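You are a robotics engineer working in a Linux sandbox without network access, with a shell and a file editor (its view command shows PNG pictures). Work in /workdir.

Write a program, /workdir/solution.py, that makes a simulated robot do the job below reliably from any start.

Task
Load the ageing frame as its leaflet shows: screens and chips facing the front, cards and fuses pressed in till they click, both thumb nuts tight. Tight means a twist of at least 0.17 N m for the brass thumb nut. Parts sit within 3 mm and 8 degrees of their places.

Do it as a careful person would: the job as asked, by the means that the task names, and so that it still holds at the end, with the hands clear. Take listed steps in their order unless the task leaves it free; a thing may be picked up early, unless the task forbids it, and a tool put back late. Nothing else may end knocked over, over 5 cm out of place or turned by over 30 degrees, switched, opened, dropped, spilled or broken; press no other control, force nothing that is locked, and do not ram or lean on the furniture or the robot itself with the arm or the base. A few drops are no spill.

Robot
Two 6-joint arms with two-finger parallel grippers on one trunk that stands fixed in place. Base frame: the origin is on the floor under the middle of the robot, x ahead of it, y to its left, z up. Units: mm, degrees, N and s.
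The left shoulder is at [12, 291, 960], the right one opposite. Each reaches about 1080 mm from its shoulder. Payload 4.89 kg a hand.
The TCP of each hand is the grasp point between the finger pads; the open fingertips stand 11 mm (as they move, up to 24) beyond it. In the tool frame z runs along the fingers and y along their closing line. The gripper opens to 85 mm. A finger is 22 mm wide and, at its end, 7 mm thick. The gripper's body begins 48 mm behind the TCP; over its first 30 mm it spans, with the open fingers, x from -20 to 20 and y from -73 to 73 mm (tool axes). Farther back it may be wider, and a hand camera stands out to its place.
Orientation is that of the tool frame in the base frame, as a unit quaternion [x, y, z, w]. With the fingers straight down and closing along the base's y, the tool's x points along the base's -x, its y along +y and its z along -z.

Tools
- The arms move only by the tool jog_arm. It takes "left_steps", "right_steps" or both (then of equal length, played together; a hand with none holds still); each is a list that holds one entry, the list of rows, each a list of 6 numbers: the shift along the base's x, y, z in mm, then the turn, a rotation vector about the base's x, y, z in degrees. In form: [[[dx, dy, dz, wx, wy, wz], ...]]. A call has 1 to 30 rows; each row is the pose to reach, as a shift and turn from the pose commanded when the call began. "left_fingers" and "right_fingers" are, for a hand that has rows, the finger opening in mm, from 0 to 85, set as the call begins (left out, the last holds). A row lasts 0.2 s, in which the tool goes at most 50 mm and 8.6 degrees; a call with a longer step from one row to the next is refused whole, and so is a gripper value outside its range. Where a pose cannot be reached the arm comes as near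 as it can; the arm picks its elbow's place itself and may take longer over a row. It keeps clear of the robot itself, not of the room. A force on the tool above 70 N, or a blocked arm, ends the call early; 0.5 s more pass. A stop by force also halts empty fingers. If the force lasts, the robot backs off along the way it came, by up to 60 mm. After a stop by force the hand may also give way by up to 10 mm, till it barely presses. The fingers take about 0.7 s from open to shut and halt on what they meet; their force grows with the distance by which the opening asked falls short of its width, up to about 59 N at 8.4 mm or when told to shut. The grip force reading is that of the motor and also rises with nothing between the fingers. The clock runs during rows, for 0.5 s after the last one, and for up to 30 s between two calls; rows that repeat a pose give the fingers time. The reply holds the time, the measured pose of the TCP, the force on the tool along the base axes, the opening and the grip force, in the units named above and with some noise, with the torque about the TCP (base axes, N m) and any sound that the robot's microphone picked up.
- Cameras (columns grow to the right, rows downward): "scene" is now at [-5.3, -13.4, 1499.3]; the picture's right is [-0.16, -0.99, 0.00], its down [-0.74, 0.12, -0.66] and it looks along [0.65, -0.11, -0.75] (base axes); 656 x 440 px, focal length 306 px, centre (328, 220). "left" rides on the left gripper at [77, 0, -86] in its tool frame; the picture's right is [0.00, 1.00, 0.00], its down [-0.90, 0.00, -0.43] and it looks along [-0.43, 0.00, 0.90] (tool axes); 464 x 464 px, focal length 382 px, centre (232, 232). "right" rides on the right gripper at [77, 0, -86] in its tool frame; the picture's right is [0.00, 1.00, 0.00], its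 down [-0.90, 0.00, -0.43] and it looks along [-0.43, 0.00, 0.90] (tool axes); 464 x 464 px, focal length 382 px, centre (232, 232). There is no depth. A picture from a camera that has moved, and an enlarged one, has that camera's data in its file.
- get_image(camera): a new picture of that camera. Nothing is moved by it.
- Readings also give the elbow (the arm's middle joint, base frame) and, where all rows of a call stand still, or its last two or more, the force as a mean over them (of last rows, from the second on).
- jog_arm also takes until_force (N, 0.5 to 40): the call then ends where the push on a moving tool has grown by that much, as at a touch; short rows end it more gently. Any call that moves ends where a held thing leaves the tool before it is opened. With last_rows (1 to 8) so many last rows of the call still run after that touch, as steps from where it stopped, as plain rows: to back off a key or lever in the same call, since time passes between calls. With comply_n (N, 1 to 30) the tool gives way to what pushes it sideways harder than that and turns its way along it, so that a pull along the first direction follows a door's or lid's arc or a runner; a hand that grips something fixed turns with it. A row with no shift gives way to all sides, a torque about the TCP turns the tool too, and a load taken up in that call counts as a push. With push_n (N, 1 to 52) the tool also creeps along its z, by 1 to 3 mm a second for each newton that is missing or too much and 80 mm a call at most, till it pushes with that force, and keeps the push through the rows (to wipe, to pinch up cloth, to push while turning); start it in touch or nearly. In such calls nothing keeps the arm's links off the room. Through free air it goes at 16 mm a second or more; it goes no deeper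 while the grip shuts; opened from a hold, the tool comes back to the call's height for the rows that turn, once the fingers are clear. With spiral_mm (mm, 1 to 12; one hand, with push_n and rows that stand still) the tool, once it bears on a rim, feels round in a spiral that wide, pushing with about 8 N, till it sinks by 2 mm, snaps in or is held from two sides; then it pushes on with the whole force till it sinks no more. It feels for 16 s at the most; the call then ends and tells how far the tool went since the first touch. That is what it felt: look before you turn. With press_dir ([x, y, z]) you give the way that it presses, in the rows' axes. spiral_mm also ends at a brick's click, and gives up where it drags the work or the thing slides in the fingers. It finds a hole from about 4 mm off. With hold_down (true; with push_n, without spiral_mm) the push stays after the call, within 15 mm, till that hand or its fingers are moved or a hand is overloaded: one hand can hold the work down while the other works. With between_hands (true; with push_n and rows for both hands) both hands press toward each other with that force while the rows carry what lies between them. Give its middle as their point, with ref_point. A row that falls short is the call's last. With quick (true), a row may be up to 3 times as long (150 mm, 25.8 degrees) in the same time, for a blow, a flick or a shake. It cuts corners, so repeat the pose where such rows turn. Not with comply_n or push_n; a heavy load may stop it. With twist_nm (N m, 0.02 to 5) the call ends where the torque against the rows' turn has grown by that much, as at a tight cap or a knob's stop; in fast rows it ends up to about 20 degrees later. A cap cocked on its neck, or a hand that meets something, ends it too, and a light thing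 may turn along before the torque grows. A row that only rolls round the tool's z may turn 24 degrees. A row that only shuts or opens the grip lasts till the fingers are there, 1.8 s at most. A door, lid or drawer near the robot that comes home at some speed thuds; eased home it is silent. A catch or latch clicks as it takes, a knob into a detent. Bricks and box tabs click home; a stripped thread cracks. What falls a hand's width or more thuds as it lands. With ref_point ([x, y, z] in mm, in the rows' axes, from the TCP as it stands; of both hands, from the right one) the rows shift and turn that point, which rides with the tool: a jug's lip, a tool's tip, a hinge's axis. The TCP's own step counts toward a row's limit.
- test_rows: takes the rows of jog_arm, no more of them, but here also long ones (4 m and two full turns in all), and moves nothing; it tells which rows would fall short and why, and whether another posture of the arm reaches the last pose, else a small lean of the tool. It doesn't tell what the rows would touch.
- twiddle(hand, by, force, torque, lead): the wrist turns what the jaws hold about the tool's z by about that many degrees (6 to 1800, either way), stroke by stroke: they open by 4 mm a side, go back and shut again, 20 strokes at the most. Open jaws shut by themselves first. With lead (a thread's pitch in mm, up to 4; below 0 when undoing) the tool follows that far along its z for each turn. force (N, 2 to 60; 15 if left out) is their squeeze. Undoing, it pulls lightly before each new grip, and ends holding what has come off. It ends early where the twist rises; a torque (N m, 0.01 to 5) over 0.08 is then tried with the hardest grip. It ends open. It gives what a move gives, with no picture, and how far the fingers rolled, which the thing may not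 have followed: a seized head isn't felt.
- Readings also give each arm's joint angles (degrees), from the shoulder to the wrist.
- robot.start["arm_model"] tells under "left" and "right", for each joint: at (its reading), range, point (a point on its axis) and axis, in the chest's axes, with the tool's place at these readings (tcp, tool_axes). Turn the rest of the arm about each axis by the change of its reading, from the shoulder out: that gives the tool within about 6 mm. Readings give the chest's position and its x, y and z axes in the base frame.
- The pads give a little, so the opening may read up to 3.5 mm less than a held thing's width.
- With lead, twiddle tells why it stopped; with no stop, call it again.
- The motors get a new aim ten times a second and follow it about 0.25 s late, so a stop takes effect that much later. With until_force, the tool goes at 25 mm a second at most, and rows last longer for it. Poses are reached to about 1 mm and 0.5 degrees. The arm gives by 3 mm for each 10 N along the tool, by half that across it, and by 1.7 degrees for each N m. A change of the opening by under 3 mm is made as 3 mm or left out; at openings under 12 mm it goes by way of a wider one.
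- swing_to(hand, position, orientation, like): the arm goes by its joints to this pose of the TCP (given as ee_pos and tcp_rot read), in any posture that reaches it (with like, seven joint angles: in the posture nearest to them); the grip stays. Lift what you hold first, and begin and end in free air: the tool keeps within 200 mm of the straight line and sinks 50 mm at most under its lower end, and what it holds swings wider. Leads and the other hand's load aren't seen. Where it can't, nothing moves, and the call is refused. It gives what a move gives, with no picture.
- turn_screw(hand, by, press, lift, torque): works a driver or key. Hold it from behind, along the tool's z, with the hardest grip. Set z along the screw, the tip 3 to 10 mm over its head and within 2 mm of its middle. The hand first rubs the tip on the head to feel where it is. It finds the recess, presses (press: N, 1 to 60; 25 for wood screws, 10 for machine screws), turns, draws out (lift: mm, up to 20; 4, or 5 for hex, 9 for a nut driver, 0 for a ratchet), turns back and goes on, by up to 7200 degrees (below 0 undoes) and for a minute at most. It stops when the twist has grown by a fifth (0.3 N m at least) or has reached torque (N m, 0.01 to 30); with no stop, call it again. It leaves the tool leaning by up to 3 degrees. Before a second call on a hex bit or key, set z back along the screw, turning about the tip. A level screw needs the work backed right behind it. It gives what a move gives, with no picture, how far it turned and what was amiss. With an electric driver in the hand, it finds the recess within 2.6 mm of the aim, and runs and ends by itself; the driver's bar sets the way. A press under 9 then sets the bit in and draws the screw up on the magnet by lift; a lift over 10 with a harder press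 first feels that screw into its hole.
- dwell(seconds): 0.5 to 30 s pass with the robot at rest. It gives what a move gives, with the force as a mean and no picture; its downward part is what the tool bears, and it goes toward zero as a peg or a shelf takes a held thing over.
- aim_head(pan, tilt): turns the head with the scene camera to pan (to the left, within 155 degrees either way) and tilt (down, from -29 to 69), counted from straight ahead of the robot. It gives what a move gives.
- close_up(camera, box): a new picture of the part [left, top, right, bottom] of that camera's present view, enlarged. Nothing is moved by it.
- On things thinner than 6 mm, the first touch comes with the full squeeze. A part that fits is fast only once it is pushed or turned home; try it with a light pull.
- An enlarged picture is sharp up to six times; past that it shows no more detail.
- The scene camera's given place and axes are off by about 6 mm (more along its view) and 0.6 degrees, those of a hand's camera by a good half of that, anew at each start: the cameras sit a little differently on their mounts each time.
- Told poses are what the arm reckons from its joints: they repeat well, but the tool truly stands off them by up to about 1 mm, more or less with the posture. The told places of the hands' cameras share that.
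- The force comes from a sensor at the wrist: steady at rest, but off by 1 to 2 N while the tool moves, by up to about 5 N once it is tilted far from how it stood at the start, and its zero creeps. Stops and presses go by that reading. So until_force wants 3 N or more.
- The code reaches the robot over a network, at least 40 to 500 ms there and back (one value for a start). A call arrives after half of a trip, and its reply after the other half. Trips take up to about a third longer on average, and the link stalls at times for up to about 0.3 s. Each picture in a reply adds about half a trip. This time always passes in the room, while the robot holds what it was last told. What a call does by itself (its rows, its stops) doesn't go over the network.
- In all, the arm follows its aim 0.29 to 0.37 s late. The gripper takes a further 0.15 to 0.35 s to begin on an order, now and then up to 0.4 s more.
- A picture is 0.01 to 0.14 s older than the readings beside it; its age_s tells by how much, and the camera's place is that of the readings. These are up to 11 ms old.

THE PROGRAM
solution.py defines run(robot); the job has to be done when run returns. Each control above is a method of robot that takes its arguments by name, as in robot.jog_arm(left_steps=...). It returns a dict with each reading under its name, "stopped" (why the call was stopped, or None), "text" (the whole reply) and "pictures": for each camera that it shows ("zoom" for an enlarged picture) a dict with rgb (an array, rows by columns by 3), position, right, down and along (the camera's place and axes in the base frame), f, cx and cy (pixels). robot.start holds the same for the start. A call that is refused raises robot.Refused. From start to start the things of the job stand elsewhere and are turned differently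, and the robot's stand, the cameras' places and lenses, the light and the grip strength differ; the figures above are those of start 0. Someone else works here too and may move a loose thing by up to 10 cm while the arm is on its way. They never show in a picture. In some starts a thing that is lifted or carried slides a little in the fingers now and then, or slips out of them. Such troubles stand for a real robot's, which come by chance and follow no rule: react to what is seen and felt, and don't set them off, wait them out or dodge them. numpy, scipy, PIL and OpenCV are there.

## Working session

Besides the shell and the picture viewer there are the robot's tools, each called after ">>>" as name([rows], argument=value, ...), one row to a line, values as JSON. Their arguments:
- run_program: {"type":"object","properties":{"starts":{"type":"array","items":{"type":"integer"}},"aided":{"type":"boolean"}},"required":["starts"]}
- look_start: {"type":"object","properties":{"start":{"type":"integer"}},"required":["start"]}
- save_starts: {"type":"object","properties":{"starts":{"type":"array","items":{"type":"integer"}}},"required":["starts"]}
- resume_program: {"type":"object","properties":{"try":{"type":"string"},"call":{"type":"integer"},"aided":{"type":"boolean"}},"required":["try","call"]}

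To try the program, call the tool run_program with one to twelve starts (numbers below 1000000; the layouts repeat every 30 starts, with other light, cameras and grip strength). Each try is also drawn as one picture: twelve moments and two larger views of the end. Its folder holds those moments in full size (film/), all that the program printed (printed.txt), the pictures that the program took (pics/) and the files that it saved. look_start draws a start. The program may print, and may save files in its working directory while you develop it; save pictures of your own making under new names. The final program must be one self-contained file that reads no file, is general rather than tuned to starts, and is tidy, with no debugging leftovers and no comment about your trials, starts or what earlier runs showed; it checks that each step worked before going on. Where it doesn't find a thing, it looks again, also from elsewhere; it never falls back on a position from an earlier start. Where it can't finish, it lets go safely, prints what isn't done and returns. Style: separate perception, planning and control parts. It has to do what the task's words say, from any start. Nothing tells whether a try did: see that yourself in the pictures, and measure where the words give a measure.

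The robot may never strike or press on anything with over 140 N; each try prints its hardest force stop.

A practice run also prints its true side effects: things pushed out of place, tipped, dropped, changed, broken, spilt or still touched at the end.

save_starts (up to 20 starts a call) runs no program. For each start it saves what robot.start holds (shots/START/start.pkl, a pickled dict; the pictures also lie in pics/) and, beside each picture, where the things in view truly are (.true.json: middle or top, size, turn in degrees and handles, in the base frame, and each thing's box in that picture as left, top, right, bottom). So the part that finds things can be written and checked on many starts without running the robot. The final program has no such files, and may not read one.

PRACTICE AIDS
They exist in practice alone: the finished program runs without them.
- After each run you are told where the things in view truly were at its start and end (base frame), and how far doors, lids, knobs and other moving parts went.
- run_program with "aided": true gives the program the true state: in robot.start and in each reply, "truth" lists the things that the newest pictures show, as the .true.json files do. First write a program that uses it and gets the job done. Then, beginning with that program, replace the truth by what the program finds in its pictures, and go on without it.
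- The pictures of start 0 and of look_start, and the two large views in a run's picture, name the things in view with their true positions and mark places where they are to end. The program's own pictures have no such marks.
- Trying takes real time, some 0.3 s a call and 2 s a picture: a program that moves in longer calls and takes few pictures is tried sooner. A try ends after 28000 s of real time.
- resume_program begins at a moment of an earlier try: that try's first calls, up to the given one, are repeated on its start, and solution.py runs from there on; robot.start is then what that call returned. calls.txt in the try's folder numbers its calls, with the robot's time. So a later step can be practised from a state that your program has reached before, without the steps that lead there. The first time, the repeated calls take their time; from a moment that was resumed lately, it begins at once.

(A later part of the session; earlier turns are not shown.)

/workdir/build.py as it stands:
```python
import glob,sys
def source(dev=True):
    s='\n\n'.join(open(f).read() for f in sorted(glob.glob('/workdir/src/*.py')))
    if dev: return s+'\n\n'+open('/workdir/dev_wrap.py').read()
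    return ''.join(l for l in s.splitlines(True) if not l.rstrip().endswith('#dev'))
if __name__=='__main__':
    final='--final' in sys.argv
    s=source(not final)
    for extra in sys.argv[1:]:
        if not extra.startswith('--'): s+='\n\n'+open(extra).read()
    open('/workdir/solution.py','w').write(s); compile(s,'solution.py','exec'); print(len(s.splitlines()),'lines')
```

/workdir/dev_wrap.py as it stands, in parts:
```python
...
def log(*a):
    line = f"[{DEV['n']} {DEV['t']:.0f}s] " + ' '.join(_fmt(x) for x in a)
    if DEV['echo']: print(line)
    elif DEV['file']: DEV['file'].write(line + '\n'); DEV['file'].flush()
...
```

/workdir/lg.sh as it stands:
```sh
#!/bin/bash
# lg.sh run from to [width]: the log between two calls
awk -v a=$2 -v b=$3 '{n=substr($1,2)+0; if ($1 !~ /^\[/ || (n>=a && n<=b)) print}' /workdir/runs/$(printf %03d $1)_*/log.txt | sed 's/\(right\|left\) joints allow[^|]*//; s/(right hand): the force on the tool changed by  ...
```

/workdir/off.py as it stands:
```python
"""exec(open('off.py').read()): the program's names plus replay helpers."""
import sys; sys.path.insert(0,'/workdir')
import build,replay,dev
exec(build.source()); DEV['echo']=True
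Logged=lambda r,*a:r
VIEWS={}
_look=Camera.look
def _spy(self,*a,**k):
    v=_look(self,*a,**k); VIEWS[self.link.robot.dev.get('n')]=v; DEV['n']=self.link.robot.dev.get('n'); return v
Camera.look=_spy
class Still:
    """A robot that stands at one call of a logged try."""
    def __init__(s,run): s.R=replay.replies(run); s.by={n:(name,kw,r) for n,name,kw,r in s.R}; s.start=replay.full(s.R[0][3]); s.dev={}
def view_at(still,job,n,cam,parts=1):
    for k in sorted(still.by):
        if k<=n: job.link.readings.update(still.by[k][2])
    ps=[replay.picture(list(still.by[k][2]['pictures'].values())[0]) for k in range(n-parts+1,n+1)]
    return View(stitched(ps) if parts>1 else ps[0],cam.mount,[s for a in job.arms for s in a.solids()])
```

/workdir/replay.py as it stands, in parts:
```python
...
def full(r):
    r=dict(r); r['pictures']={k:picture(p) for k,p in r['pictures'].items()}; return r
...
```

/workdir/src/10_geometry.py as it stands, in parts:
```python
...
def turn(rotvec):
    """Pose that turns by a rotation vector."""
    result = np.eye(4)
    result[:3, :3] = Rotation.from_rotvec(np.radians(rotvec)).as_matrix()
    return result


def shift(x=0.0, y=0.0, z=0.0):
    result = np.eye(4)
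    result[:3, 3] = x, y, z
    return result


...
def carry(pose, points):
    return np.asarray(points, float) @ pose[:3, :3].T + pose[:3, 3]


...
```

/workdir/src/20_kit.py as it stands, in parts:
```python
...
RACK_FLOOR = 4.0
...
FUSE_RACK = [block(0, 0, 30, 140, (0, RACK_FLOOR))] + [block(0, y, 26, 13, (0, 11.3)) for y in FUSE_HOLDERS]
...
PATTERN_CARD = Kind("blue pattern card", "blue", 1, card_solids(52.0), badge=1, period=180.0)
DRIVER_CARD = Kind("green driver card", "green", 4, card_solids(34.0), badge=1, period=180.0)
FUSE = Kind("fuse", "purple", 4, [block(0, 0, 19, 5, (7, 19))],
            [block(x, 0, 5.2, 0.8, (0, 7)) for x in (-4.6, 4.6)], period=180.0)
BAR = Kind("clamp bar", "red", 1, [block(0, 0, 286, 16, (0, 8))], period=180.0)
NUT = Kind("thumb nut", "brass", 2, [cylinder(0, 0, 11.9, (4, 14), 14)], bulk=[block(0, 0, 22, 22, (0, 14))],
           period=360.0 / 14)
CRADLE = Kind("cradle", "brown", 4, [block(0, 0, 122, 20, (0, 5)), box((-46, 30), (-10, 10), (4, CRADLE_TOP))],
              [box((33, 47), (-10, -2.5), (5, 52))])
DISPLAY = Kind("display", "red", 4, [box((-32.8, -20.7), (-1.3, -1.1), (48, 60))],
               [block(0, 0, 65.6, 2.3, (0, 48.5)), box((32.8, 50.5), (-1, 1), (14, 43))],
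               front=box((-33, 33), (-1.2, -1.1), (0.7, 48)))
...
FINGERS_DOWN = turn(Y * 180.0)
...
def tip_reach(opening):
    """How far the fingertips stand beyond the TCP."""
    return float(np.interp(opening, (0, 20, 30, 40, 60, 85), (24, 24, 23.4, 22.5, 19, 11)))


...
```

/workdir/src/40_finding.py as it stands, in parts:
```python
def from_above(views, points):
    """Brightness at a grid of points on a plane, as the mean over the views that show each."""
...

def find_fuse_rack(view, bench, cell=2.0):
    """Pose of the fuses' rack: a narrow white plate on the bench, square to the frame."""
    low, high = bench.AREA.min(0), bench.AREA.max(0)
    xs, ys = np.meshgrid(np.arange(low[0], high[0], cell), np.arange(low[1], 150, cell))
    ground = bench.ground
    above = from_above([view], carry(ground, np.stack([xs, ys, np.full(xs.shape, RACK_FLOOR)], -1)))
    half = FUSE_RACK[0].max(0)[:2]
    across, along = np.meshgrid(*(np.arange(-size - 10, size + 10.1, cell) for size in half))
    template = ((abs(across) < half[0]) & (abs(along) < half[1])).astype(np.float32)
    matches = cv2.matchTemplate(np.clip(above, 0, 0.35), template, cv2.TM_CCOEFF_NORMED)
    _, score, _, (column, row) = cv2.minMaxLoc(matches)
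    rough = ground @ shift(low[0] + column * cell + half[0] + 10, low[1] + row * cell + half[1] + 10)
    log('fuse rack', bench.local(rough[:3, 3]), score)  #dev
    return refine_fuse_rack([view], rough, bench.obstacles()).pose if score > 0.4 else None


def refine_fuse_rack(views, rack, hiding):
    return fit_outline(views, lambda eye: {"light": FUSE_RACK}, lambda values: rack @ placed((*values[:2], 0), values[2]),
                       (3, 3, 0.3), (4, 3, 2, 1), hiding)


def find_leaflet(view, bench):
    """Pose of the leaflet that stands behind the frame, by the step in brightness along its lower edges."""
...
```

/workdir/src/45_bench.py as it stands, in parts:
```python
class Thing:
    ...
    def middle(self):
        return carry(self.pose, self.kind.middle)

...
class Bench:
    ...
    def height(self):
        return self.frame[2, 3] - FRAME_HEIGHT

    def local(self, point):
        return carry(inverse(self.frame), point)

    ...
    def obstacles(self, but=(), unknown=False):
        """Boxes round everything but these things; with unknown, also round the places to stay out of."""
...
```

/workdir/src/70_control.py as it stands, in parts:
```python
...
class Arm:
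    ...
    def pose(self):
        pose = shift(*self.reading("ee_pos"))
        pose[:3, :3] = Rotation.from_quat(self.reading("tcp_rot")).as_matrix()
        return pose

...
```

```bash
cd /workdir; ./lg.sh 13 108 235 200 | grep -v "in hand\|travel\|planned" | cut -c1-200
```

```text
[108 168s] sighted fuse [200.3 -36.14 -23.01 0. -0. -0.03] [ 1.08 0.1 -0. -0. -0. -0.65] 1 0.09
[109 170s] > r 2 {f:13} [ 799.4 -352.8 823.4] F [-0.5 -0.2 0.2] M [ 0.02 -0.08 0.01] w 12.50 g 0 
[110 171s] > r 1 {f:13} [ 799.4 -352.8 823.4] F [-0.4 0.1 0. ] M [-0.02 -0.07 0.01] w 12.50 g 0 
[111 174s] > r 9 {until_force:8} [ 799.7 -352.9 778. ] F [-0.8 -0.1 0.6] M [ 0.02 -0.11 0.01] w 12.50 g 0.10 
[112 175s] > r 1 {f:0} [ 799.7 -352.9 778. ] F [-0.9 0.1 0.7] M [-0.01 -0.14 0.01] w 5.20 g 56.30 
[112 175s] held vs nominal [ 0.55 0.09 -0.7 -0.11 0.04 -0.06]
[113 177s] > r 3 {} [ 799.5 -352.9 808.1] F [-0.2 -0.5 -0.3] M [ 0.08 -0.03 -0.01] w 5.20 g 56.20 
[114 179s] > r 10 {} [ 677. -146.1 816.3] F [-0.5 -0.7 0.5] M [ 0.11 -0.08 0.01] w 5.20 g 56 
[117 182s] > r 2 {} [ 677.2 -146.4 811. ] F [-0.9 -0.5 0.8] M [ 0.07 -0.14 0. ] w 5.20 g 56.10 
[117 182s] above [-31.95 22.79 9.04 -0.1 0.06 -0.09]
[118 184s] > r 14 {until_force:4} [ 677.1 -146.2 808.7] F [-0.1 -0.1 0.1] M [ 0. -0.09 0.01] w 5.20 g 57.10 | stopped in row 7 
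[118 184s] contact [-32.17 22.86 6.74 -0.1 0.06 -0.09] [ 0.8 0.4 -0.7]
[119 192s] > r 4 {push_n:10, press_dir:(0, 0, -1), spiral_mm:2.50} [ 676.6 -147.1 807.4] F [-0.1 1.5 -0.4] M [ 0.01 -0.03 0. ] w 5.20 g 56 | the right tool went since the first touch: [-0.7, -0.6, -1.
[119 192s] spiral [-32.33 22.78 5.46 1.44 0.82 -0.09] [ 0.8 2. -1.2]
[120 193s] > r 4 {push_n:12, press_dir:(0, 0, -1)} [ 676.7 -147. 807.4] F [-3.7 -0.3 10.9] M [-0.03 0. 0. ] w 5.20 g 55.50 
[120 193s] push 12 [-32.22 22.82 5.46 1.27 0.63 -0.09] [-2.8 0.2 10.1]
[121 195s] > r 4 {push_n:25, press_dir:(0, 0, -1)} [ 677. -146.9 806.8] F [-7.7 -1.6 26.4] M [-0.06 0.14 0. ] w 5.20 g 56.40 
[121 195s] push 25 [-32.08 23.11 4.86 1.27 0.63 -0.09] [-6.8 -1.1 25.6]
[122 196s] > r 4 {push_n:50, press_dir:(0, 0, -1)} [ 677.5 -147.1 802.1] F [-9.6 -4.2 46. ] M [-0.1 0.21 0.01] w 5.20 g 56.40 | heard: snap
[122 196s] push 50 [-31.4 23.4 0.16 1.41 0.31 0.06] [-8.7 -3.7 45.2]
[123 199s] > r 1 {f:13} [ 677.5 -147.1 802. ] F [-0.3 -0.6 0.3] M [ 0.07 -0.05 0.01] w 12.70 g 0 
[124 200s] > r 3 {} [ 677. -147.3 800.5] F [-0.7 -0.4 -0.3] M [ 0.06 -0.1 -0.01] w 12.70 g 0.20 
[125 201s] > r 2 {} [ 676.4 -148.2 835.5] F [-0.1 0.1 -0.5] M [-0.01 -0.02 0. ] w 12.70 g 0 
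[126 201s] seated [-31.46 22.96 0.35 0.07 -0.47 0.15] 1
[126 201s] ((purple blade fuse, [-30.92 22.99 10.79], (769, 789), -45, 0))
[126 201s] MOVE clamp bar right ((0, 0, 1), 0, 0, 5) 1.83
[127 204s] > r 5 {f:85} [766. -87.5 952.6] F [-0.6 -0.2 0.1] M [ 0.02 -0.11 -0.01] w 85.30 g 0.20 
[128 204s] sighted clamp bar [-11.61 128.21 -28. -0.01 0.04 -0.55] [-0.27 1.26 0.01 -0. -0. 0.01] 0.95 0.27
[129 207s] > r 5 {f:26} [765.7 -86.7 808.5] F [-0.2 0. 0.7] M [ 0. -0.03 0.01] w 26 g 0 
[130 208s] > r 1 {f:26} [765.7 -86.7 808.5] F [-0.5 -0.3 0.4] M [ 0.04 -0.07 0.01] w 26 g 0 
[131 210s] > r 9 {until_force:8} [766.1 -86.7 764. ] F [-0.2 0.1 0.4] M [-0.02 -0.03 0.01] w 26 g 0 
[132 212s] > r 1 {f:0} [766.4 -86.7 764.4] F [ 0.7 -0.5 1.8] M [ 0.04 -0.08 0.01] w 16.10 g 59.10 
[132 212s] held vs nominal [ 0.38 0.14 -0.81 -0.24 0.02 -0.16]
[133 213s] > r 3 {} [766. -86.8 793.9] F [-0.5 -0.8 -1.2] M [ 0.11 -0.08 -0.01] w 16.10 g 58.90 
[134 215s] > r 6 {} [ 728. -140.7 861.5] F [-0.1 -0.3 -1. ] M [ 0.05 -0.01 0. ] w 16.10 g 58.20 
[137 218s] > r 2 {} [ 728. -140.7 855.3] F [-0.3 -0.1 -0.5] M [ 0.01 -0.05 0.01] w 16.10 g 58.30 
[137 218s] above [ 0.5 63.12 62.34 0.11 0.34 0.23]
[138 223s] > r 24 {until_force:4} [ 727.8 -140.1 837.2] F [-0.3 -0.7 1.3] M [0.21 0.16 0.06] w 16.10 g 58.40 | stopped in row 23 
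[138 223s] contact [-0.11 63.38 44.24 0.06 0.45 0.23] [ 0. -0.6 1.8]
[139 224s] > r 1 {f:26} [ 727.7 -140.2 837.3] F [-0.3 -0.7 0. ] M [ 0.1 -0.04 0.01] w 26 g 0 
[140 226s] > r 3 {} [ 728.1 -140.1 857.1] F [-0.5 -0.5 -0.4] M [ 0.07 -0.09 -0.01] w 26 g 0 
[141 227s] > r 4 {f:85} [ 726.8 -139.8 987.4] F [-0.4 -0.7 -0.2] M [ 0.1 -0.06 0.01] w 84.80 g 0 
[142 227s] seated [ 0.19 63.52 42.94 0.02 0.2 -0.22] 0.99
[142 227s] ((red clamp bar, [ 0.83 63.35 48.79], (813, 821), -45, 0), (green driver card, [12.15 63.37 21.79], (768, 812), -45, 0))
[142 227s] MOVE thumb nut right ((0, 0, 4.50), 210, 0, 5) 0
[143 232s] > r 15 {f:85} [ 660.8 -353.2 823.8] F [-0.6 0.3 0.6] M [-0.04 -0.07 0.01] w 84.80 g 0 
[144 232s] sighted thumb nut [ 102.9 -134.26 -27.98 0. -0. 44.8 ] [-0.17 0.54 0.02 0. -0. -0.18] 0.94 0.12
[145 235s] > r 2 {f:33.50} [ 660.9 -353.2 813.1] F [-0.7 -0.4 0.4] M [ 0.05 -0.11 0.01] w 34.10 g 0.10 
[146 236s] > r 1 {f:33.50} [ 660.9 -353.2 813.1] F [-0.9 -0.5 0.4] M [ 0.07 -0.13 0.02] w 34.10 g 0 
[147 238s] > r 9 {until_force:8} [ 660.9 -353.2 768.1] F [-0.4 -0.2 0.7] M [ 0.03 -0.08 0.01] w 34.10 g 0 
[148 240s] > r 1 {f:0} [ 660.9 -353.2 768.1] F [-0.7 -0.2 0.8] M [ 0.04 -0.09 0.02] w 23.70 g 58.60 
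[148 240s] held vs nominal [ 0.39 -0.3 -0.41 0.11 0.03 -0.05]
[149 241s] > r 3 {} [ 660.7 -353. 798.4] F [-0.5 -0.5 -1. ] M [ 0.08 -0.08 -0.01] w 23.70 g 58.80 
[150 248s] > r 30 {} [ 658.7 -133.1 861. ] F [-0.8 -1. -0.3] M [ 0.14 -0.13 0. ] w 23.70 g 58.70 
[151 252s] > r 12 {} [634.2 -46. 865.9] F [-0.3 -0.8 -0.1] M [ 0.12 -0.06 -0.01] w 23.70 g 58.60 
[154 254s] > r 2 {} [633.8 -45.9 858.9] F [-0.4 -0.2 0.2] M [ 0.01 -0.07 0.01] w 23.70 g 59 
[154 254s] above [-133. 63.41 63.51 -0.15 -0.08 0.13]
[155 256s] > r 16 {until_force:4} [633.7 -46.4 855.4] F [-0.5 -0.4 0.6] M [-0.02 -0.09 0.01] w 23.10 g 58.90 | stopped in row 6 
[155 256s] contact [-132.71 62.98 60.01 -0.15 -0.08 0.13] [-0.1 -0.2 0.4]
[156 257s] > r 4 {push_n:4, press_dir:(0, 0, -1)} [633.7 -46.4 855.4] F [-2.4 -4.2 2.5] M [ 0.04 -0.15 0.03] w 23.10 g 58.60 
[156 257s] push [-132.69 63.14 60.01 0.17 -0.12 0.15] [-2. -4. 2.3]
[157 323s] > twiddle r 0 {hand:right, by:1800, force:20, torque:0.25, lead:1} [633.9 -46.3 852.9] F [-0.5 0.6 0.2] M [-0.07 -0.08 0. ] w 34.30 g 0 fingers rolled: 1190.0 | strokes: 7
[157 323s] .1 | left_joint angles: [-21.1, -28.2, 0.0, 117.0, 88.8, 90.0, -21.2] | left_elbow: [-125.1, 341.2, 1335.1] | right_ee_pos: [633.9, -46.3, 852.9] | right_tcp_rot: [0.887, 0.462, 0.003, 0.00
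[157 323s] nut [-133.29 63.89 57.52 0.14 -0.74 70.1 ]
[158 324s] > r 1 {f:33.50} [633.9 -46.2 852.9] F [-0.4 0.5 0.2] M [-0.07 -0.07 0. ] w 34.30 g 0 
[159 326s] > r 4 {} [633.6 -46.5 872.6] F [-0.6 0.2 0.3] M [-0.03 -0.09 -0.01] w 34.30 g 0 
[160 327s] > r 2 {} [633.1 -46.3 908.4] F [-0.9 1. 0. ] M [-0.15 -0.13 -0.01] w 34.30 g 0.10 
[161 327s] seated [-132.97 62.72 55.59 0.09 0.26 0.03] 0.88
[161 327s] ()
[161 327s] MOVE thumb nut right ((0, 0, 4.50), 210, 0, 5) 0
[162 330s] > r 8 {f:85} [ 606.9 -328.6 823.8] F [-0.6 0.3 0. ] M [-0.03 -0.08 0. ] w 85.30 g 0.10 
[163 330s] sighted thumb nut [ 47.26 -155.21 -27.99 0. -0. 44.57] [-0.3 0.33 0.02 0. -0. -0.45] 0.96 0.12
[164 332s] > r 2 {f:33.50} [ 607.5 -328.2 813.4] F [-0.6 0.6 1.2] M [-0.08 -0.09 0.01] w 33.30 g 0 
[165 334s] > r 1 {f:33.50} [ 607.5 -328.2 813.4] F [-0.4 0.5 1.3] M [-0.07 -0.07 0.02] w 33.30 g 0.20 
[166 336s] > r 9 {until_force:8} [ 607.2 -328.1 768.5] F [-0.5 0.7 0.7] M [-0.1 -0.07 0.02] w 33.30 g 0.10 
[167 338s] > r 1 {f:0} [ 607.1 -328.2 768.5] F [-0.1 0.6 0.8] M [-0.11 -0.01 0.01] w 23.70 g 58.70 
[167 338s] held vs nominal [-0.08 -0.14 -0.01 0.11 0.03 0.06]
[168 339s] > r 3 {} [ 606.8 -328.1 798.6] F [-0.7 0.5 -0.6] M [-0.07 -0.1 0. ] w 23.70 g 58.50 
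[169 346s] > r 30 {} [ 773.9 -266.4 864.9] F [-1.1 0.6 -0.1] M [-0.08 -0.16 0. ] w 23.70 g 59 
[170 349s] > r 12 {} [ 822.6 -234. 865.5] F [-1.1 0.3 -0.2] M [-0.04 -0.16 0. ] w 23.70 g 58.60 
[173 351s] > r 2 {} [ 822.3 -234.2 859.3] F [-0.9 0.3 0.4] M [-0.05 -0.14 0.01] w 23.70 g 58.90 
[173 351s] above [132.66 63.47 63.03 0.03 0.04 0.04]
[174 354s] > r 16 {until_force:4} [ 822.5 -234.6 855.4] F [-0.3 0.5 1.7] M [-0.16 -0.05 0.01] w 23.70 g 58.90 | stopped in row 8 
[174 354s] contact [133.09 63.33 59.13 0.03 0.04 0.04] [0.6 0.2 1.3]
[175 355s] > r 4 {push_n:4, press_dir:(0, 0, -1)} [ 822.5 -234.6 855.4] F [-0.4 0.7 3.5] M [-0.16 -0.04 0. ] w 23.70 g 58.80 
[175 355s] push [133.13 63.37 59.13 0.1 -0.05 0.04] [0.5 0.4 3.1]
[176 424s] > twiddle r 0 {hand:right, by:1800, force:20, torque:0.25, lead:1} [ 822.8 -234.3 851.8] F [-0.8 0.2 0. ] M [-0.04 -0.12 0. ] w 35.90 g 0.10 fingers rolled: 1210.0 | strokes: 7
[176 424s] 2 | left_joint angles: [-21.1, -28.2, 0.0, 117.0, 88.8, 90.0, -21.2] | left_elbow: [-125.1, 341.2, 1335.1] | right_ee_pos: [822.8, -234.3, 851.8] | right_tcp_rot: [0.954, 0.298, 0.003, -0.0
[176 424s] nut [133.24 63.79 55.53 0.01 0.01 49.79]
[177 425s] > r 1 {f:33.50} [ 822.8 -234.3 851.8] F [-0.8 0.6 0.4] M [-0.09 -0.11 0.01] w 32.80 g 0.10 
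[178 427s] > r 4 {} [ 822.8 -234.1 871.8] F [-0.2 0.7 0.1] M [-0.11 -0.03 -0.01] w 32.80 g 0 
[179 428s] > r 2 {} [ 822.4 -234.3 906.4] F [-0.5 0.7 -0.2] M [-0.11 -0.08 0. ] w 32.80 g 0 
[180 428s] seated [133.05 63.57 55.66 0.12 -0.36 -0.04] 0.89
[180 428s] ()
[180 428s] MOVE cradle right ((0, 0, 9), 0, 0, 4) 0
[181 432s] > r 14 {f:85} [562.9 56.9 821.8] F [-0.1 0.6 0.8] M [-0.1 -0.02 0.02] w 84.80 g 0.30 
[182 432s] sighted cradle [-257.19 85.08 -28.02 -0. 0.02 -1.98] [-0.64 -0.02 -0.01 -0. 0.02 0.05] 0.99 0.09
[183 435s] > r 2 {f:28} [562.4 57.3 811.8] F [-0.1 0.4 0.9] M [-0.08 -0.02 0.01] w 27.60 g 0.10 
[184 436s] > r 1 {f:28} [562.4 57.3 811.8] F [-0.1 0.4 0.6] M [-0.07 -0.02 0.01] w 27.60 g 0 
[185 439s] > r 10 {until_force:8} [562.3 57.1 766.8] F [-0.8 1. 0.9] M [-0.15 -0.13 0.02] w 27.60 g 0.10 
[186 440s] > r 1 {f:0} [562.3 57.1 767. ] F [-0.7 0.7 1. ] M [-0.1 -0.09 0.01] w 20 g 58.20 
[186 440s] held vs nominal [-0.09 -0.07 0.31 0.02 -0.24 0.15]
[187 442s] > r 3 {} [562.2 57. 796.7] F [-0.3 0.1 -0.4] M [-0.04 -0.04 -0.01] w 20 g 58.80 
[188 446s] > r 16 {} [ 716.4 -248.9 810.4] F [-0.6 0.7 0.6] M [-0.12 -0.09 0.01] w 20 g 58.70 
[191 448s] > r 2 {} [ 716.7 -248.6 805.6] F [-0.5 1.1 0.3] M [-0.17 -0.07 0.01] w 20 g 58.70 
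[191 448s] above [ 68.86 -20.64 10.03 0.31 -0.06 0.24]
[192 451s] > r 15 {until_force:4} [ 716.3 -247.9 794.9] F [-0.7 0.9 0.6] M [-0.05 -0.11 -0.01] w 20 g 58.80 | stopped in row 15 
[192 451s] contact [ 67.88 -20.51 -0.67 0.14 0.37 0.24] [-0.2 -0.2 0.3]
[193 453s] > r 1 {f:28} [ 716.3 -247.8 794.9] F [-0.3 0.5 0.6] M [-0.09 -0.04 0.01] w 27.60 g 0 
[194 455s] > r 4 {} [ 716. -247.8 814.7] F [-0.6 0.3 -0.3] M [-0.04 -0.1 -0.01] w 27.60 g 0 
[195 456s] > r 2 {f:85} [ 716.4 -247.7 850.1] F [-0.4 0.8 -0.2] M [-0.12 -0.06 -0.01] w 85.30 g 0 
[196 456s] seated [ 67.51 -20.63 -0.38 0.15 -0.38 0.35] 0.96
[196 456s] ((brown module cradle, [ 68.14 -20.69 25.79], (768, 820), -45, 0))
[196 456s] MOVE cradle right ((0, 0, 9), 0, 0, 4) 0
[197 463s] > r 27 {f:85} [ 516. -243.3 821.6] F [-0.1 0.7 0.3] M [-0.09 -0.02 0.01] w 85.30 g 0.10 
[198 463s] sighted cradle [ -77.65 -159.47 -28. 0.03 -0.04 -155.37] [-0.66 0.37 -0. -0.01 -0. 0.29] 0.99 0.11
[199 466s] > r 2 {f:28} [ 515.5 -243.2 812. ] F [-0.6 0.6 1. ] M [-0.09 -0.09 0.01] w 28.30 g 0 
[200 466s] > r 1 {f:28} [ 515.4 -243.2 812. ] F [-0.5 0.7 0.7] M [-0.11 -0.08 0.01] w 28.30 g 0.10 
[201 469s] > r 10 {until_force:8} [ 515.8 -243. 767.2] F [-0.7 1. 0.8] M [-0.15 -0.1 0.01] w 28.30 g 0.10 
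[202 471s] > r 1 {f:0} [ 515.7 -243. 767.2] F [0. 1.2 1.2] M [-0.18 -0.02 0. ] w 20 g 58.50 
[202 471s] held vs nominal [-0.02 -0.29 0.5 -0.04 0.02 -0.16]
[203 472s] > r 3 {} [ 515.6 -243.3 796.5] F [-0.8 0.5 -0.2] M [-0.07 -0.12 -0.01] w 20 g 58.20 
[204 479s] > r 28 {} [ 620.9 -151.9 810.7] F [-0.6 0.5 0.5] M [-0.09 -0.09 0.01] w 20 g 58.80 
[207 481s] > r 2 {} [ 619.7 -151.9 806.5] F [-0.5 0.9 0.2] M [-0.13 -0.08 0.02] w 20 g 58.50 
[207 481s] above [-68.11 -21.38 10.94 0.03 -0.14 -0.09]
[208 485s] > r 15 {until_force:4} [ 620.1 -151.7 795.4] F [-0.4 0.4 1.2] M [-0.05 -0.06 0. ] w 20 g 58.70 | stopped in row 15 
[208 485s] contact [-68.16 -20.92 -0.16 0.11 0.26 0.06] [ 0.1 -0.5 1. ]
[209 487s] > r 1 {f:28} [ 620.1 -151.6 795.5] F [-0.5 0.3 1.1] M [-0.05 -0.08 0.01] w 27.60 g 0.10 
[210 488s] > r 4 {} [ 620. -151.7 815. ] F [-1.1 1. 0.1] M [-0.15 -0.17 0. ] w 27.60 g 0.10 
[211 490s] > r 2 {f:85} [ 620. -151.6 850.5] F [-0.6 0.9 0.2] M [-0.14 -0.08 -0.01] w 85.30 g 0 
[212 490s] seated [-68.3 -20.87 -0.33 -0.19 -0.32 0.12] 0.95
[212 490s] ((brown module cradle, [-67.62 -20.91 25.79], (768, 820), -45, 0))
[212 490s] MOVE cradle right ((0, 0, 9), 0, 0, 4) 1.28
[213 493s] > r 8 {f:85} [642.4 97.8 821.9] F [-0.9 0.7 0.4] M [-0.1 -0.14 0.01] w 85.30 g 0.10 
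[214 493s] sighted cradle [-229.56 170.37 -28. -0. 0.01 -1.75] [-0.18 -0.11 0. -0. 0.01 0.16] 0.99 0.09
[215 496s] > r 2 {f:28} [642.5 97.8 811.9] F [-0.6 0.4 0.7] M [-0.06 -0.08 0.01] w 27.60 g 0.10 
[216 496s] > r 1 {f:28} [642.6 97.8 811.9] F [-0.5 0.7 0.7] M [-0.1 -0.06 0.01] w 27.60 g 0.10 
[217 499s] > r 10 {until_force:8} [642.6 97.5 766.5] F [-0.9 0.4 1. ] M [-0.07 -0.13 0.02] w 27.60 g 0 
[218 501s] > r 1 {f:0} [642.6 97.5 766.5] F [-0.5 0.5 1.1] M [-0.08 -0.1 0.02] w 20 g 58.60 
[218 501s] held vs nominal [ 0.46 -0.23 -0.21 0.11 -0.03 0.07]
[219 503s] > r 3 {} [642.6 97.6 796.8] F [-0.8 0.8 -0.2] M [-0.12 -0.12 -0.01] w 20 g 58.70 
[220 507s] > r 17 {} [ 682.4 -281.9 811.1] F [-0.8 0.5 0.8] M [-0.09 -0.12 0.02] w 20 g 58.50 
[223 509s] > r 2 {} [ 682.3 -281.9 805.8] F [-0.6 0.4 0.8] M [-0.06 -0.08 0.02] w 20 g 59.20 
[223 509s] above [ 67.34 -68.81 10.24 0.03 0.19 -0.06]
[224 513s] > r 15 {until_force:4} [ 682.8 -282.2 794.6] F [-0.7 0.6 2.1] M [-0.04 -0.07 0.01] w 20 g 58.80 | stopped in row 15 
[224 513s] contact [ 67.86 -68.69 -0.96 -0.01 0.29 -0.06] [-0.1 0.2 1.3]
[225 515s] > r 1 {f:28} [ 682.7 -282.1 794.6] F [-0.6 1.1 0.7] M [-0.18 -0.07 0.01] w 27.60 g 0 
[226 516s] > r 3 {} [ 682.4 -282.1 814.5] F [-0.7 0.4 0. ] M [-0.06 -0.1 0. ] w 27.60 g 0.10 
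[227 518s] > r 2 {f:85} [ 681.9 -282.2 849.9] F [-0.6 0.7 0.5] M [-0.12 -0.09 -0.01] w 85.30 g 0.10 
[228 518s] seated [ 68.06 -68.75 -0.82 -0.01 -0.37 -0.06] 0.97
[228 518s] ((brown module cradle, [ 68.22 -68.77 25.79], (768, 820), -45, 0))
[228 518s] MOVE display right ((2, 0, 38), 0, 0, 5.50) 0
[229 521s] > r 9 {f:85} [ 417.5 -115.5 853.2] F [-0.1 0.4 0.5] M [-0.05 -0.01 0.01] w 85.30 g 0 
[230 521s] sighted display [-238.92 -138.22 -23.97 0.97 0. 0.12] [ 0.23 0.06 0.03 0.66 -0.66 0.15] 0.86 0.12
[231 524s] > r 2 {f:13.30} [ 417.3 -116.1 843.7] F [-0.6 1. 0.6] M [-0.16 -0.08 0.01] w 13.50 g 0 
[232 525s] > r 1 {f:13.30} [ 417.3 -116.1 843.7] F [-0.6 1.1 0.7] M [-0.16 -0.08 0. ] w 13.50 g 0 
[233 528s] > r 10 {until_force:8} [ 417.8 -115.6 797.7] F [-0.9 0.8 1. ] M [-0.14 -0.12 0.02] w 13.50 g 0.10 
[234 529s] > r 1 {f:0} [ 417.3 -116. 797.7] F [-3.1 -1. 0.9] M [-0.24 -0.05 0. ] w 2.10 g 52.20 
[234 529s] held vs nominal [-0.01 0.96 -0.52 -0.35 -0.01 -0.21]
[235 530s] > r 3 {} [ 417.7 -115.6 827.8] F [-0.6 0.6 -0.2] M [-0.09 -0.09 0. ] w 2.10 g 52.40 
```

```bash
cd /workdir; python3 - <<'EOF'
import re
p='src/40_finding.py'; s=open(p).read()
a=s.index('def find_fuse_rack'); b=s.index('def refine_fuse_rack')
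s=s[:a]+'''def find_fuse_rack(view, bench, cell=2.0):
    """Pose of the fuses' rack: a narrow white plate on the bench, square to the frame."""
    low, high = bench.AREA.min(0), bench.AREA.max(0)
    xs, ys = np.meshgrid(np.arange(low[0], high[0], cell), np.arange(low[1], 150, cell))
    above = from_above([view], carry(bench.ground, np.stack([xs, ys, np.full(xs.shape, RACK_FLOOR)], -1)))
    half_x, half_y = FUSE_RACK[0].max(0)[:2]

    def mean(x, y, size_x, size_y):
        window = cv2.blur(above, (int(size_x / cell) | 1, int(size_y / cell) | 1))
        return ndimage.shift(window, (-y / cell, -x / cell), order=1, mode="nearest")

    inside = mean(0, 0, 2 * half_x, 2 * half_y)
    over_sides = inside - np.maximum(*(mean(side * (half_x + 6), 0, 8, 2 * half_y) for side in (-1, 1)))
    over_ends = inside - np.maximum(*(mean(0, side * (half_y + 6), 2 * half_x, 8) for side in (-1, 1)))
    scores = np.minimum(over_sides, 2 * over_ends) + 0.5 * (over_sides + over_ends)
    best = np.unravel_index(scores.argmax(), scores.shape)
    fit = refine_fuse_rack([view], bench.ground @ shift(xs[best], ys[best]), bench.obstacles())
    log('fuse rack', bench.local(fit.pose[:3, 3]), scores[best], fit.support)  #dev
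    return fit.pose if scores[best] > 0.2 and fit.support > 0.3 else None


'''+s[b:]
open(p,'w').write(s)
EOF
cat > src/52_grips.py <<'EOF'
class Grip:
    """A way to hold a part: pose is the tool's pose in the part's frame.

    The fingers close on point, along the part's y when spin is 0, and reach past it by bite. A lean
    above 0 raises the camera's side; aside moves the pads toward the camera. play is the room at each pad
    before the fingers close.
    """

    def __init__(self, point, spin, lean, bite, width, play=5.0, cost=0.0, aside=0.0):
        self.pose = (shift(*point) @ turn(Z * spin) @ turn(Y * lean) @ FINGERS_DOWN
                     @ shift(aside, 0, bite - tip_reach(width)))
        self.width, self.opening, self.cost = width, width + 2 * play, cost
        self.label = (tuple(point), spin, lean, play)  #dev


FACES, EDGES = (0, 180), (90, -90)
LEANS = (0, 10, -10, 20, -20, 28, -28, 35, -35, 42, -42)


def flat_grips(width, depth, height, leans, play, cost):
    """Grips by the edges of a part that lies on a face: the fingertips reach down to depth below its middle plane.

    At a lean of 90 the tool stands square on the face; otherwise a corner of each pad holds the part, at height.
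    Below 45 the same grip can then hold the part upright.
    """
    grips = []
    for spin, lean in itertools.product(EDGES, leans):
        under = -depth * np.sign(spin) * np.sign(lean)
        aside = 0.0 if abs(lean) == 90 else -11.0 * np.sign(lean) * np.sign(90 - abs(lean))
        grips.append(Grip((0, under, height), spin, lean, 0, width, play, cost, aside))
    return grips


def card_grips(width):
    return ([Grip((0, 0, 39), spin, lean, 8, 8, 4.5) for spin in FACES for lean in LEANS]
            + [Grip((0, 0, 39), spin, lean, 7, width, 4, 3.0) for spin in EDGES for lean in LEANS])


GRIPS = {
    PATTERN_CARD: card_grips(52.0),
    DRIVER_CARD: card_grips(34.0),
    FUSE: ([Grip((0, 0, 14), spin, lean, 4.5 - abs(lean) / 9, 5, 4) for spin in FACES for lean in LEANS[:5]]
           + [Grip((0, 0, 14), spin, lean, 4.5 - abs(lean) / 9, 19, 3, 1.0) for spin in EDGES for lean in LEANS[:7]]
           + flat_grips(19, 1.8, 14.5, (-35, -40), 3, 0.0)
           + flat_grips(19, 1.8, 13, (90, -90), 3, 0.0)
           + flat_grips(19, 1.8, 13, (-50, -60, 60, -75, 75, 105, -105, 120, -120, 135), 3, 0.5)
           + flat_grips(19, 0.3, 13, (90, -90, -60, 60, 120, -120), 2, 3.0)),
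    BAR: [Grip((x, 0, 1), spin, 0, 0, 16, 5, abs(x) / 20) for spin in FACES for x in (0, 30, -30, 60, -60)],
    NUT: [Grip((0, 0, 4.5), spin, 0, 0, 23.5, 5) for spin in range(0, 360, 30)],
    CRADLE: ([Grip((x, 0, 9), spin, lean, 6.5 - abs(lean) / 6, 20, 4, abs(x) / 20)
              for spin in FACES for x in (0, -25) for lean in LEANS[:7]]
             + [Grip((40, -6.25, 42), spin, lean, 8, 7.5, 5, 5.0) for spin in FACES for lean in LEANS[:7]]),
    DISPLAY: [Grip((2, 0, 38), spin, lean, 8, 2.3, 5.5, spin / 60) for spin in FACES for lean in LEANS[:7]],
}


def hover_pose(tool, distance=55.0):
    """Pose short of a grip, from which the hand's camera has the part in its middle."""
    return tool @ shift(z=-distance)


def viewpoint(camera_seat, point, attitude, distance):
    """Pose of a tool with this attitude whose camera looks at a point from a distance."""
    return shift(*point) @ attitude @ shift(*-carry(camera_seat, Z * distance))
EOF
cat > tmp/g.py <<'EOF'
exec(open('/workdir/off.py').read())
for g in GRIPS[FUSE][24:]:
    tip=tip_reach(19)
    c=carry(g.pose,[(11,0,tip),(-11,0,tip)])
    print(g.label, 'corners',c[0][1:],c[1][1:],'z',g.pose[1:3,2],'x',g.pose[1:3,0])
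EOF
python3 tmp/g.py | head -30
```

```text
((0, np.float64(1.8), 14.5), 90, -35, 3) corners [-16.22   1.88] [ 1.8 14.5] z [ 0.57 -0.82] x [-0.82 -0.57]
((0, np.float64(1.8), 14.5), 90, -40, 3) corners [-15.05   0.36] [ 1.8 14.5] z [ 0.64 -0.77] x [-0.77 -0.64]
((0, np.float64(-1.8), 14.5), -90, -35, 3) corners [16.22  1.88] [-1.8 14.5] z [-0.57 -0.82] x [ 0.82 -0.57]
((0, np.float64(-1.8), 14.5), -90, -40, 3) corners [15.05  0.36] [-1.8 14.5] z [-0.64 -0.77] x [ 0.77 -0.64]
((0, np.float64(-1.8), 13), 90, 90, 3) corners [-1.8 24. ] [-1.8  2. ] z [-1. -0.] x [-0.  1.]
((0, np.float64(1.8), 13), 90, -90, 3) corners [1.8 2. ] [ 1.8 24. ] z [ 1. -0.] x [-0. -1.]
((0, np.float64(1.8), 13), -90, 90, 3) corners [ 1.8 24. ] [1.8 2. ] z [ 1. -0.] x [0. 1.]
((0, np.float64(-1.8), 13), -90, -90, 3) corners [-1.8  2. ] [-1.8 24. ] z [-1. -0.] x [ 0. -1.]
((0, np.float64(1.8), 13), 90, -50, 3) corners [-12.34  -3.85] [ 1.8 13. ] z [ 0.77 -0.64] x [-0.64 -0.77]
((0, np.float64(1.8), 13), 90, -60, 3) corners [-9.2  -6.05] [ 1.8 13. ] z [ 0.87 -0.5 ] x [-0.5  -0.87]
((0, np.float64(-1.8), 13), 90, 60, 3) corners [-1.8 13. ] [ 9.2  -6.05] z [-0.87 -0.5 ] x [-0.5   0.87]
((0, np.float64(1.8), 13), 90, -75, 3) corners [-3.89 -8.25] [ 1.8 13. ] z [ 0.97 -0.26] x [-0.26 -0.97]
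((0, np.float64(-1.8), 13), 90, 75, 3) corners [-1.8 13. ] [ 3.89 -8.25] z [-0.97 -0.26] x [-0.26  0.97]
((0, np.float64(-1.8), 13), 90, 105, 3) corners [ 3.89 34.25] [-1.8 13. ] z [-0.97  0.26] x [0.26 0.97]
((0, np.float64(1.8), 13), 90, -105, 3) corners [ 1.8 13. ] [-3.89 34.25] z [0.97 0.26] x [ 0.26 -0.97]
((0, np.float64(-1.8), 13), 90, 120, 3) corners [ 9.2  32.05] [-1.8 13. ] z [-0.87  0.5 ] x [0.5  0.87]
((0, np.float64(1.8), 13), 90, -120, 3) corners [ 1.8 13. ] [-9.2  32.05] z [0.87 0.5 ] x [ 0.5  -0.87]
((0, np.float64(-1.8), 13), 90, 135, 3) corners [13.76 28.56] [-1.8 13. ] z [-0.71  0.71] x [0.71 0.71]
((0, np.float64(-1.8), 13), -90, -50, 3) corners [12.34 -3.85] [-1.8 13. ] z [-0.77 -0.64] x [ 0.64 -0.77]
((0, np.float64(-1.8), 13), -90, -60, 3) corners [ 9.2  -6.05] [-1.8 13. ] z [-0.87 -0.5 ] x [ 0.5  -0.87]
((0, np.float64(1.8), 13), -90, 60, 3) corners [ 1.8 13. ] [-9.2  -6.05] z [ 0.87 -0.5 ] x [0.5  0.87]
((0, np.float64(-1.8), 13), -90, -75, 3) corners [ 3.89 -8.25] [-1.8 13. ] z [-0.97 -0.26] x [ 0.26 -0.97]
((0, np.float64(1.8), 13), -90, 75, 3) corners [ 1.8 13. ] [-3.89 -8.25] z [ 0.97 -0.26] x [0.26 0.97]
((0, np.float64(1.8), 13), -90, 105, 3) corners [-3.89 34.25] [ 1.8 13. ] z [0.97 0.26] x [-0.26  0.97]
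((0, np.float64(-1.8), 13), -90, -105, 3) corners [-1.8 13. ] [ 3.89 34.25] z [-0.97  0.26] x [-0.26 -0.97]
((0, np.float64(1.8), 13), -90, 120, 3) corners [-9.2  32.05] [ 1.8 13. ] z [0.87 0.5 ] x [-0.5   0.87]
((0, np.float64(-1.8), 13), -90, -120, 3) corners [-1.8 13. ] [ 9.2  32.05] z [-0.87  0.5 ] x [-0.5  -0.87]
((0, np.float64(1.8), 13), -90, 135, 3) corners [-13.76  28.56] [ 1.8 13. ] z [0.71 0.71] x [-0.71  0.71]
((0, np.float64(-0.3), 13), 90, 90, 2) corners [-0.3 24. ] [-0.3  2. ] z [-1. -0.] x [-0.  1.]
((0, np.float64(0.3), 13), 90, -90, 2) corners [0.3 2. ] [ 0.3 24. ] z [ 1. -0.] x [-0. -1.]
```

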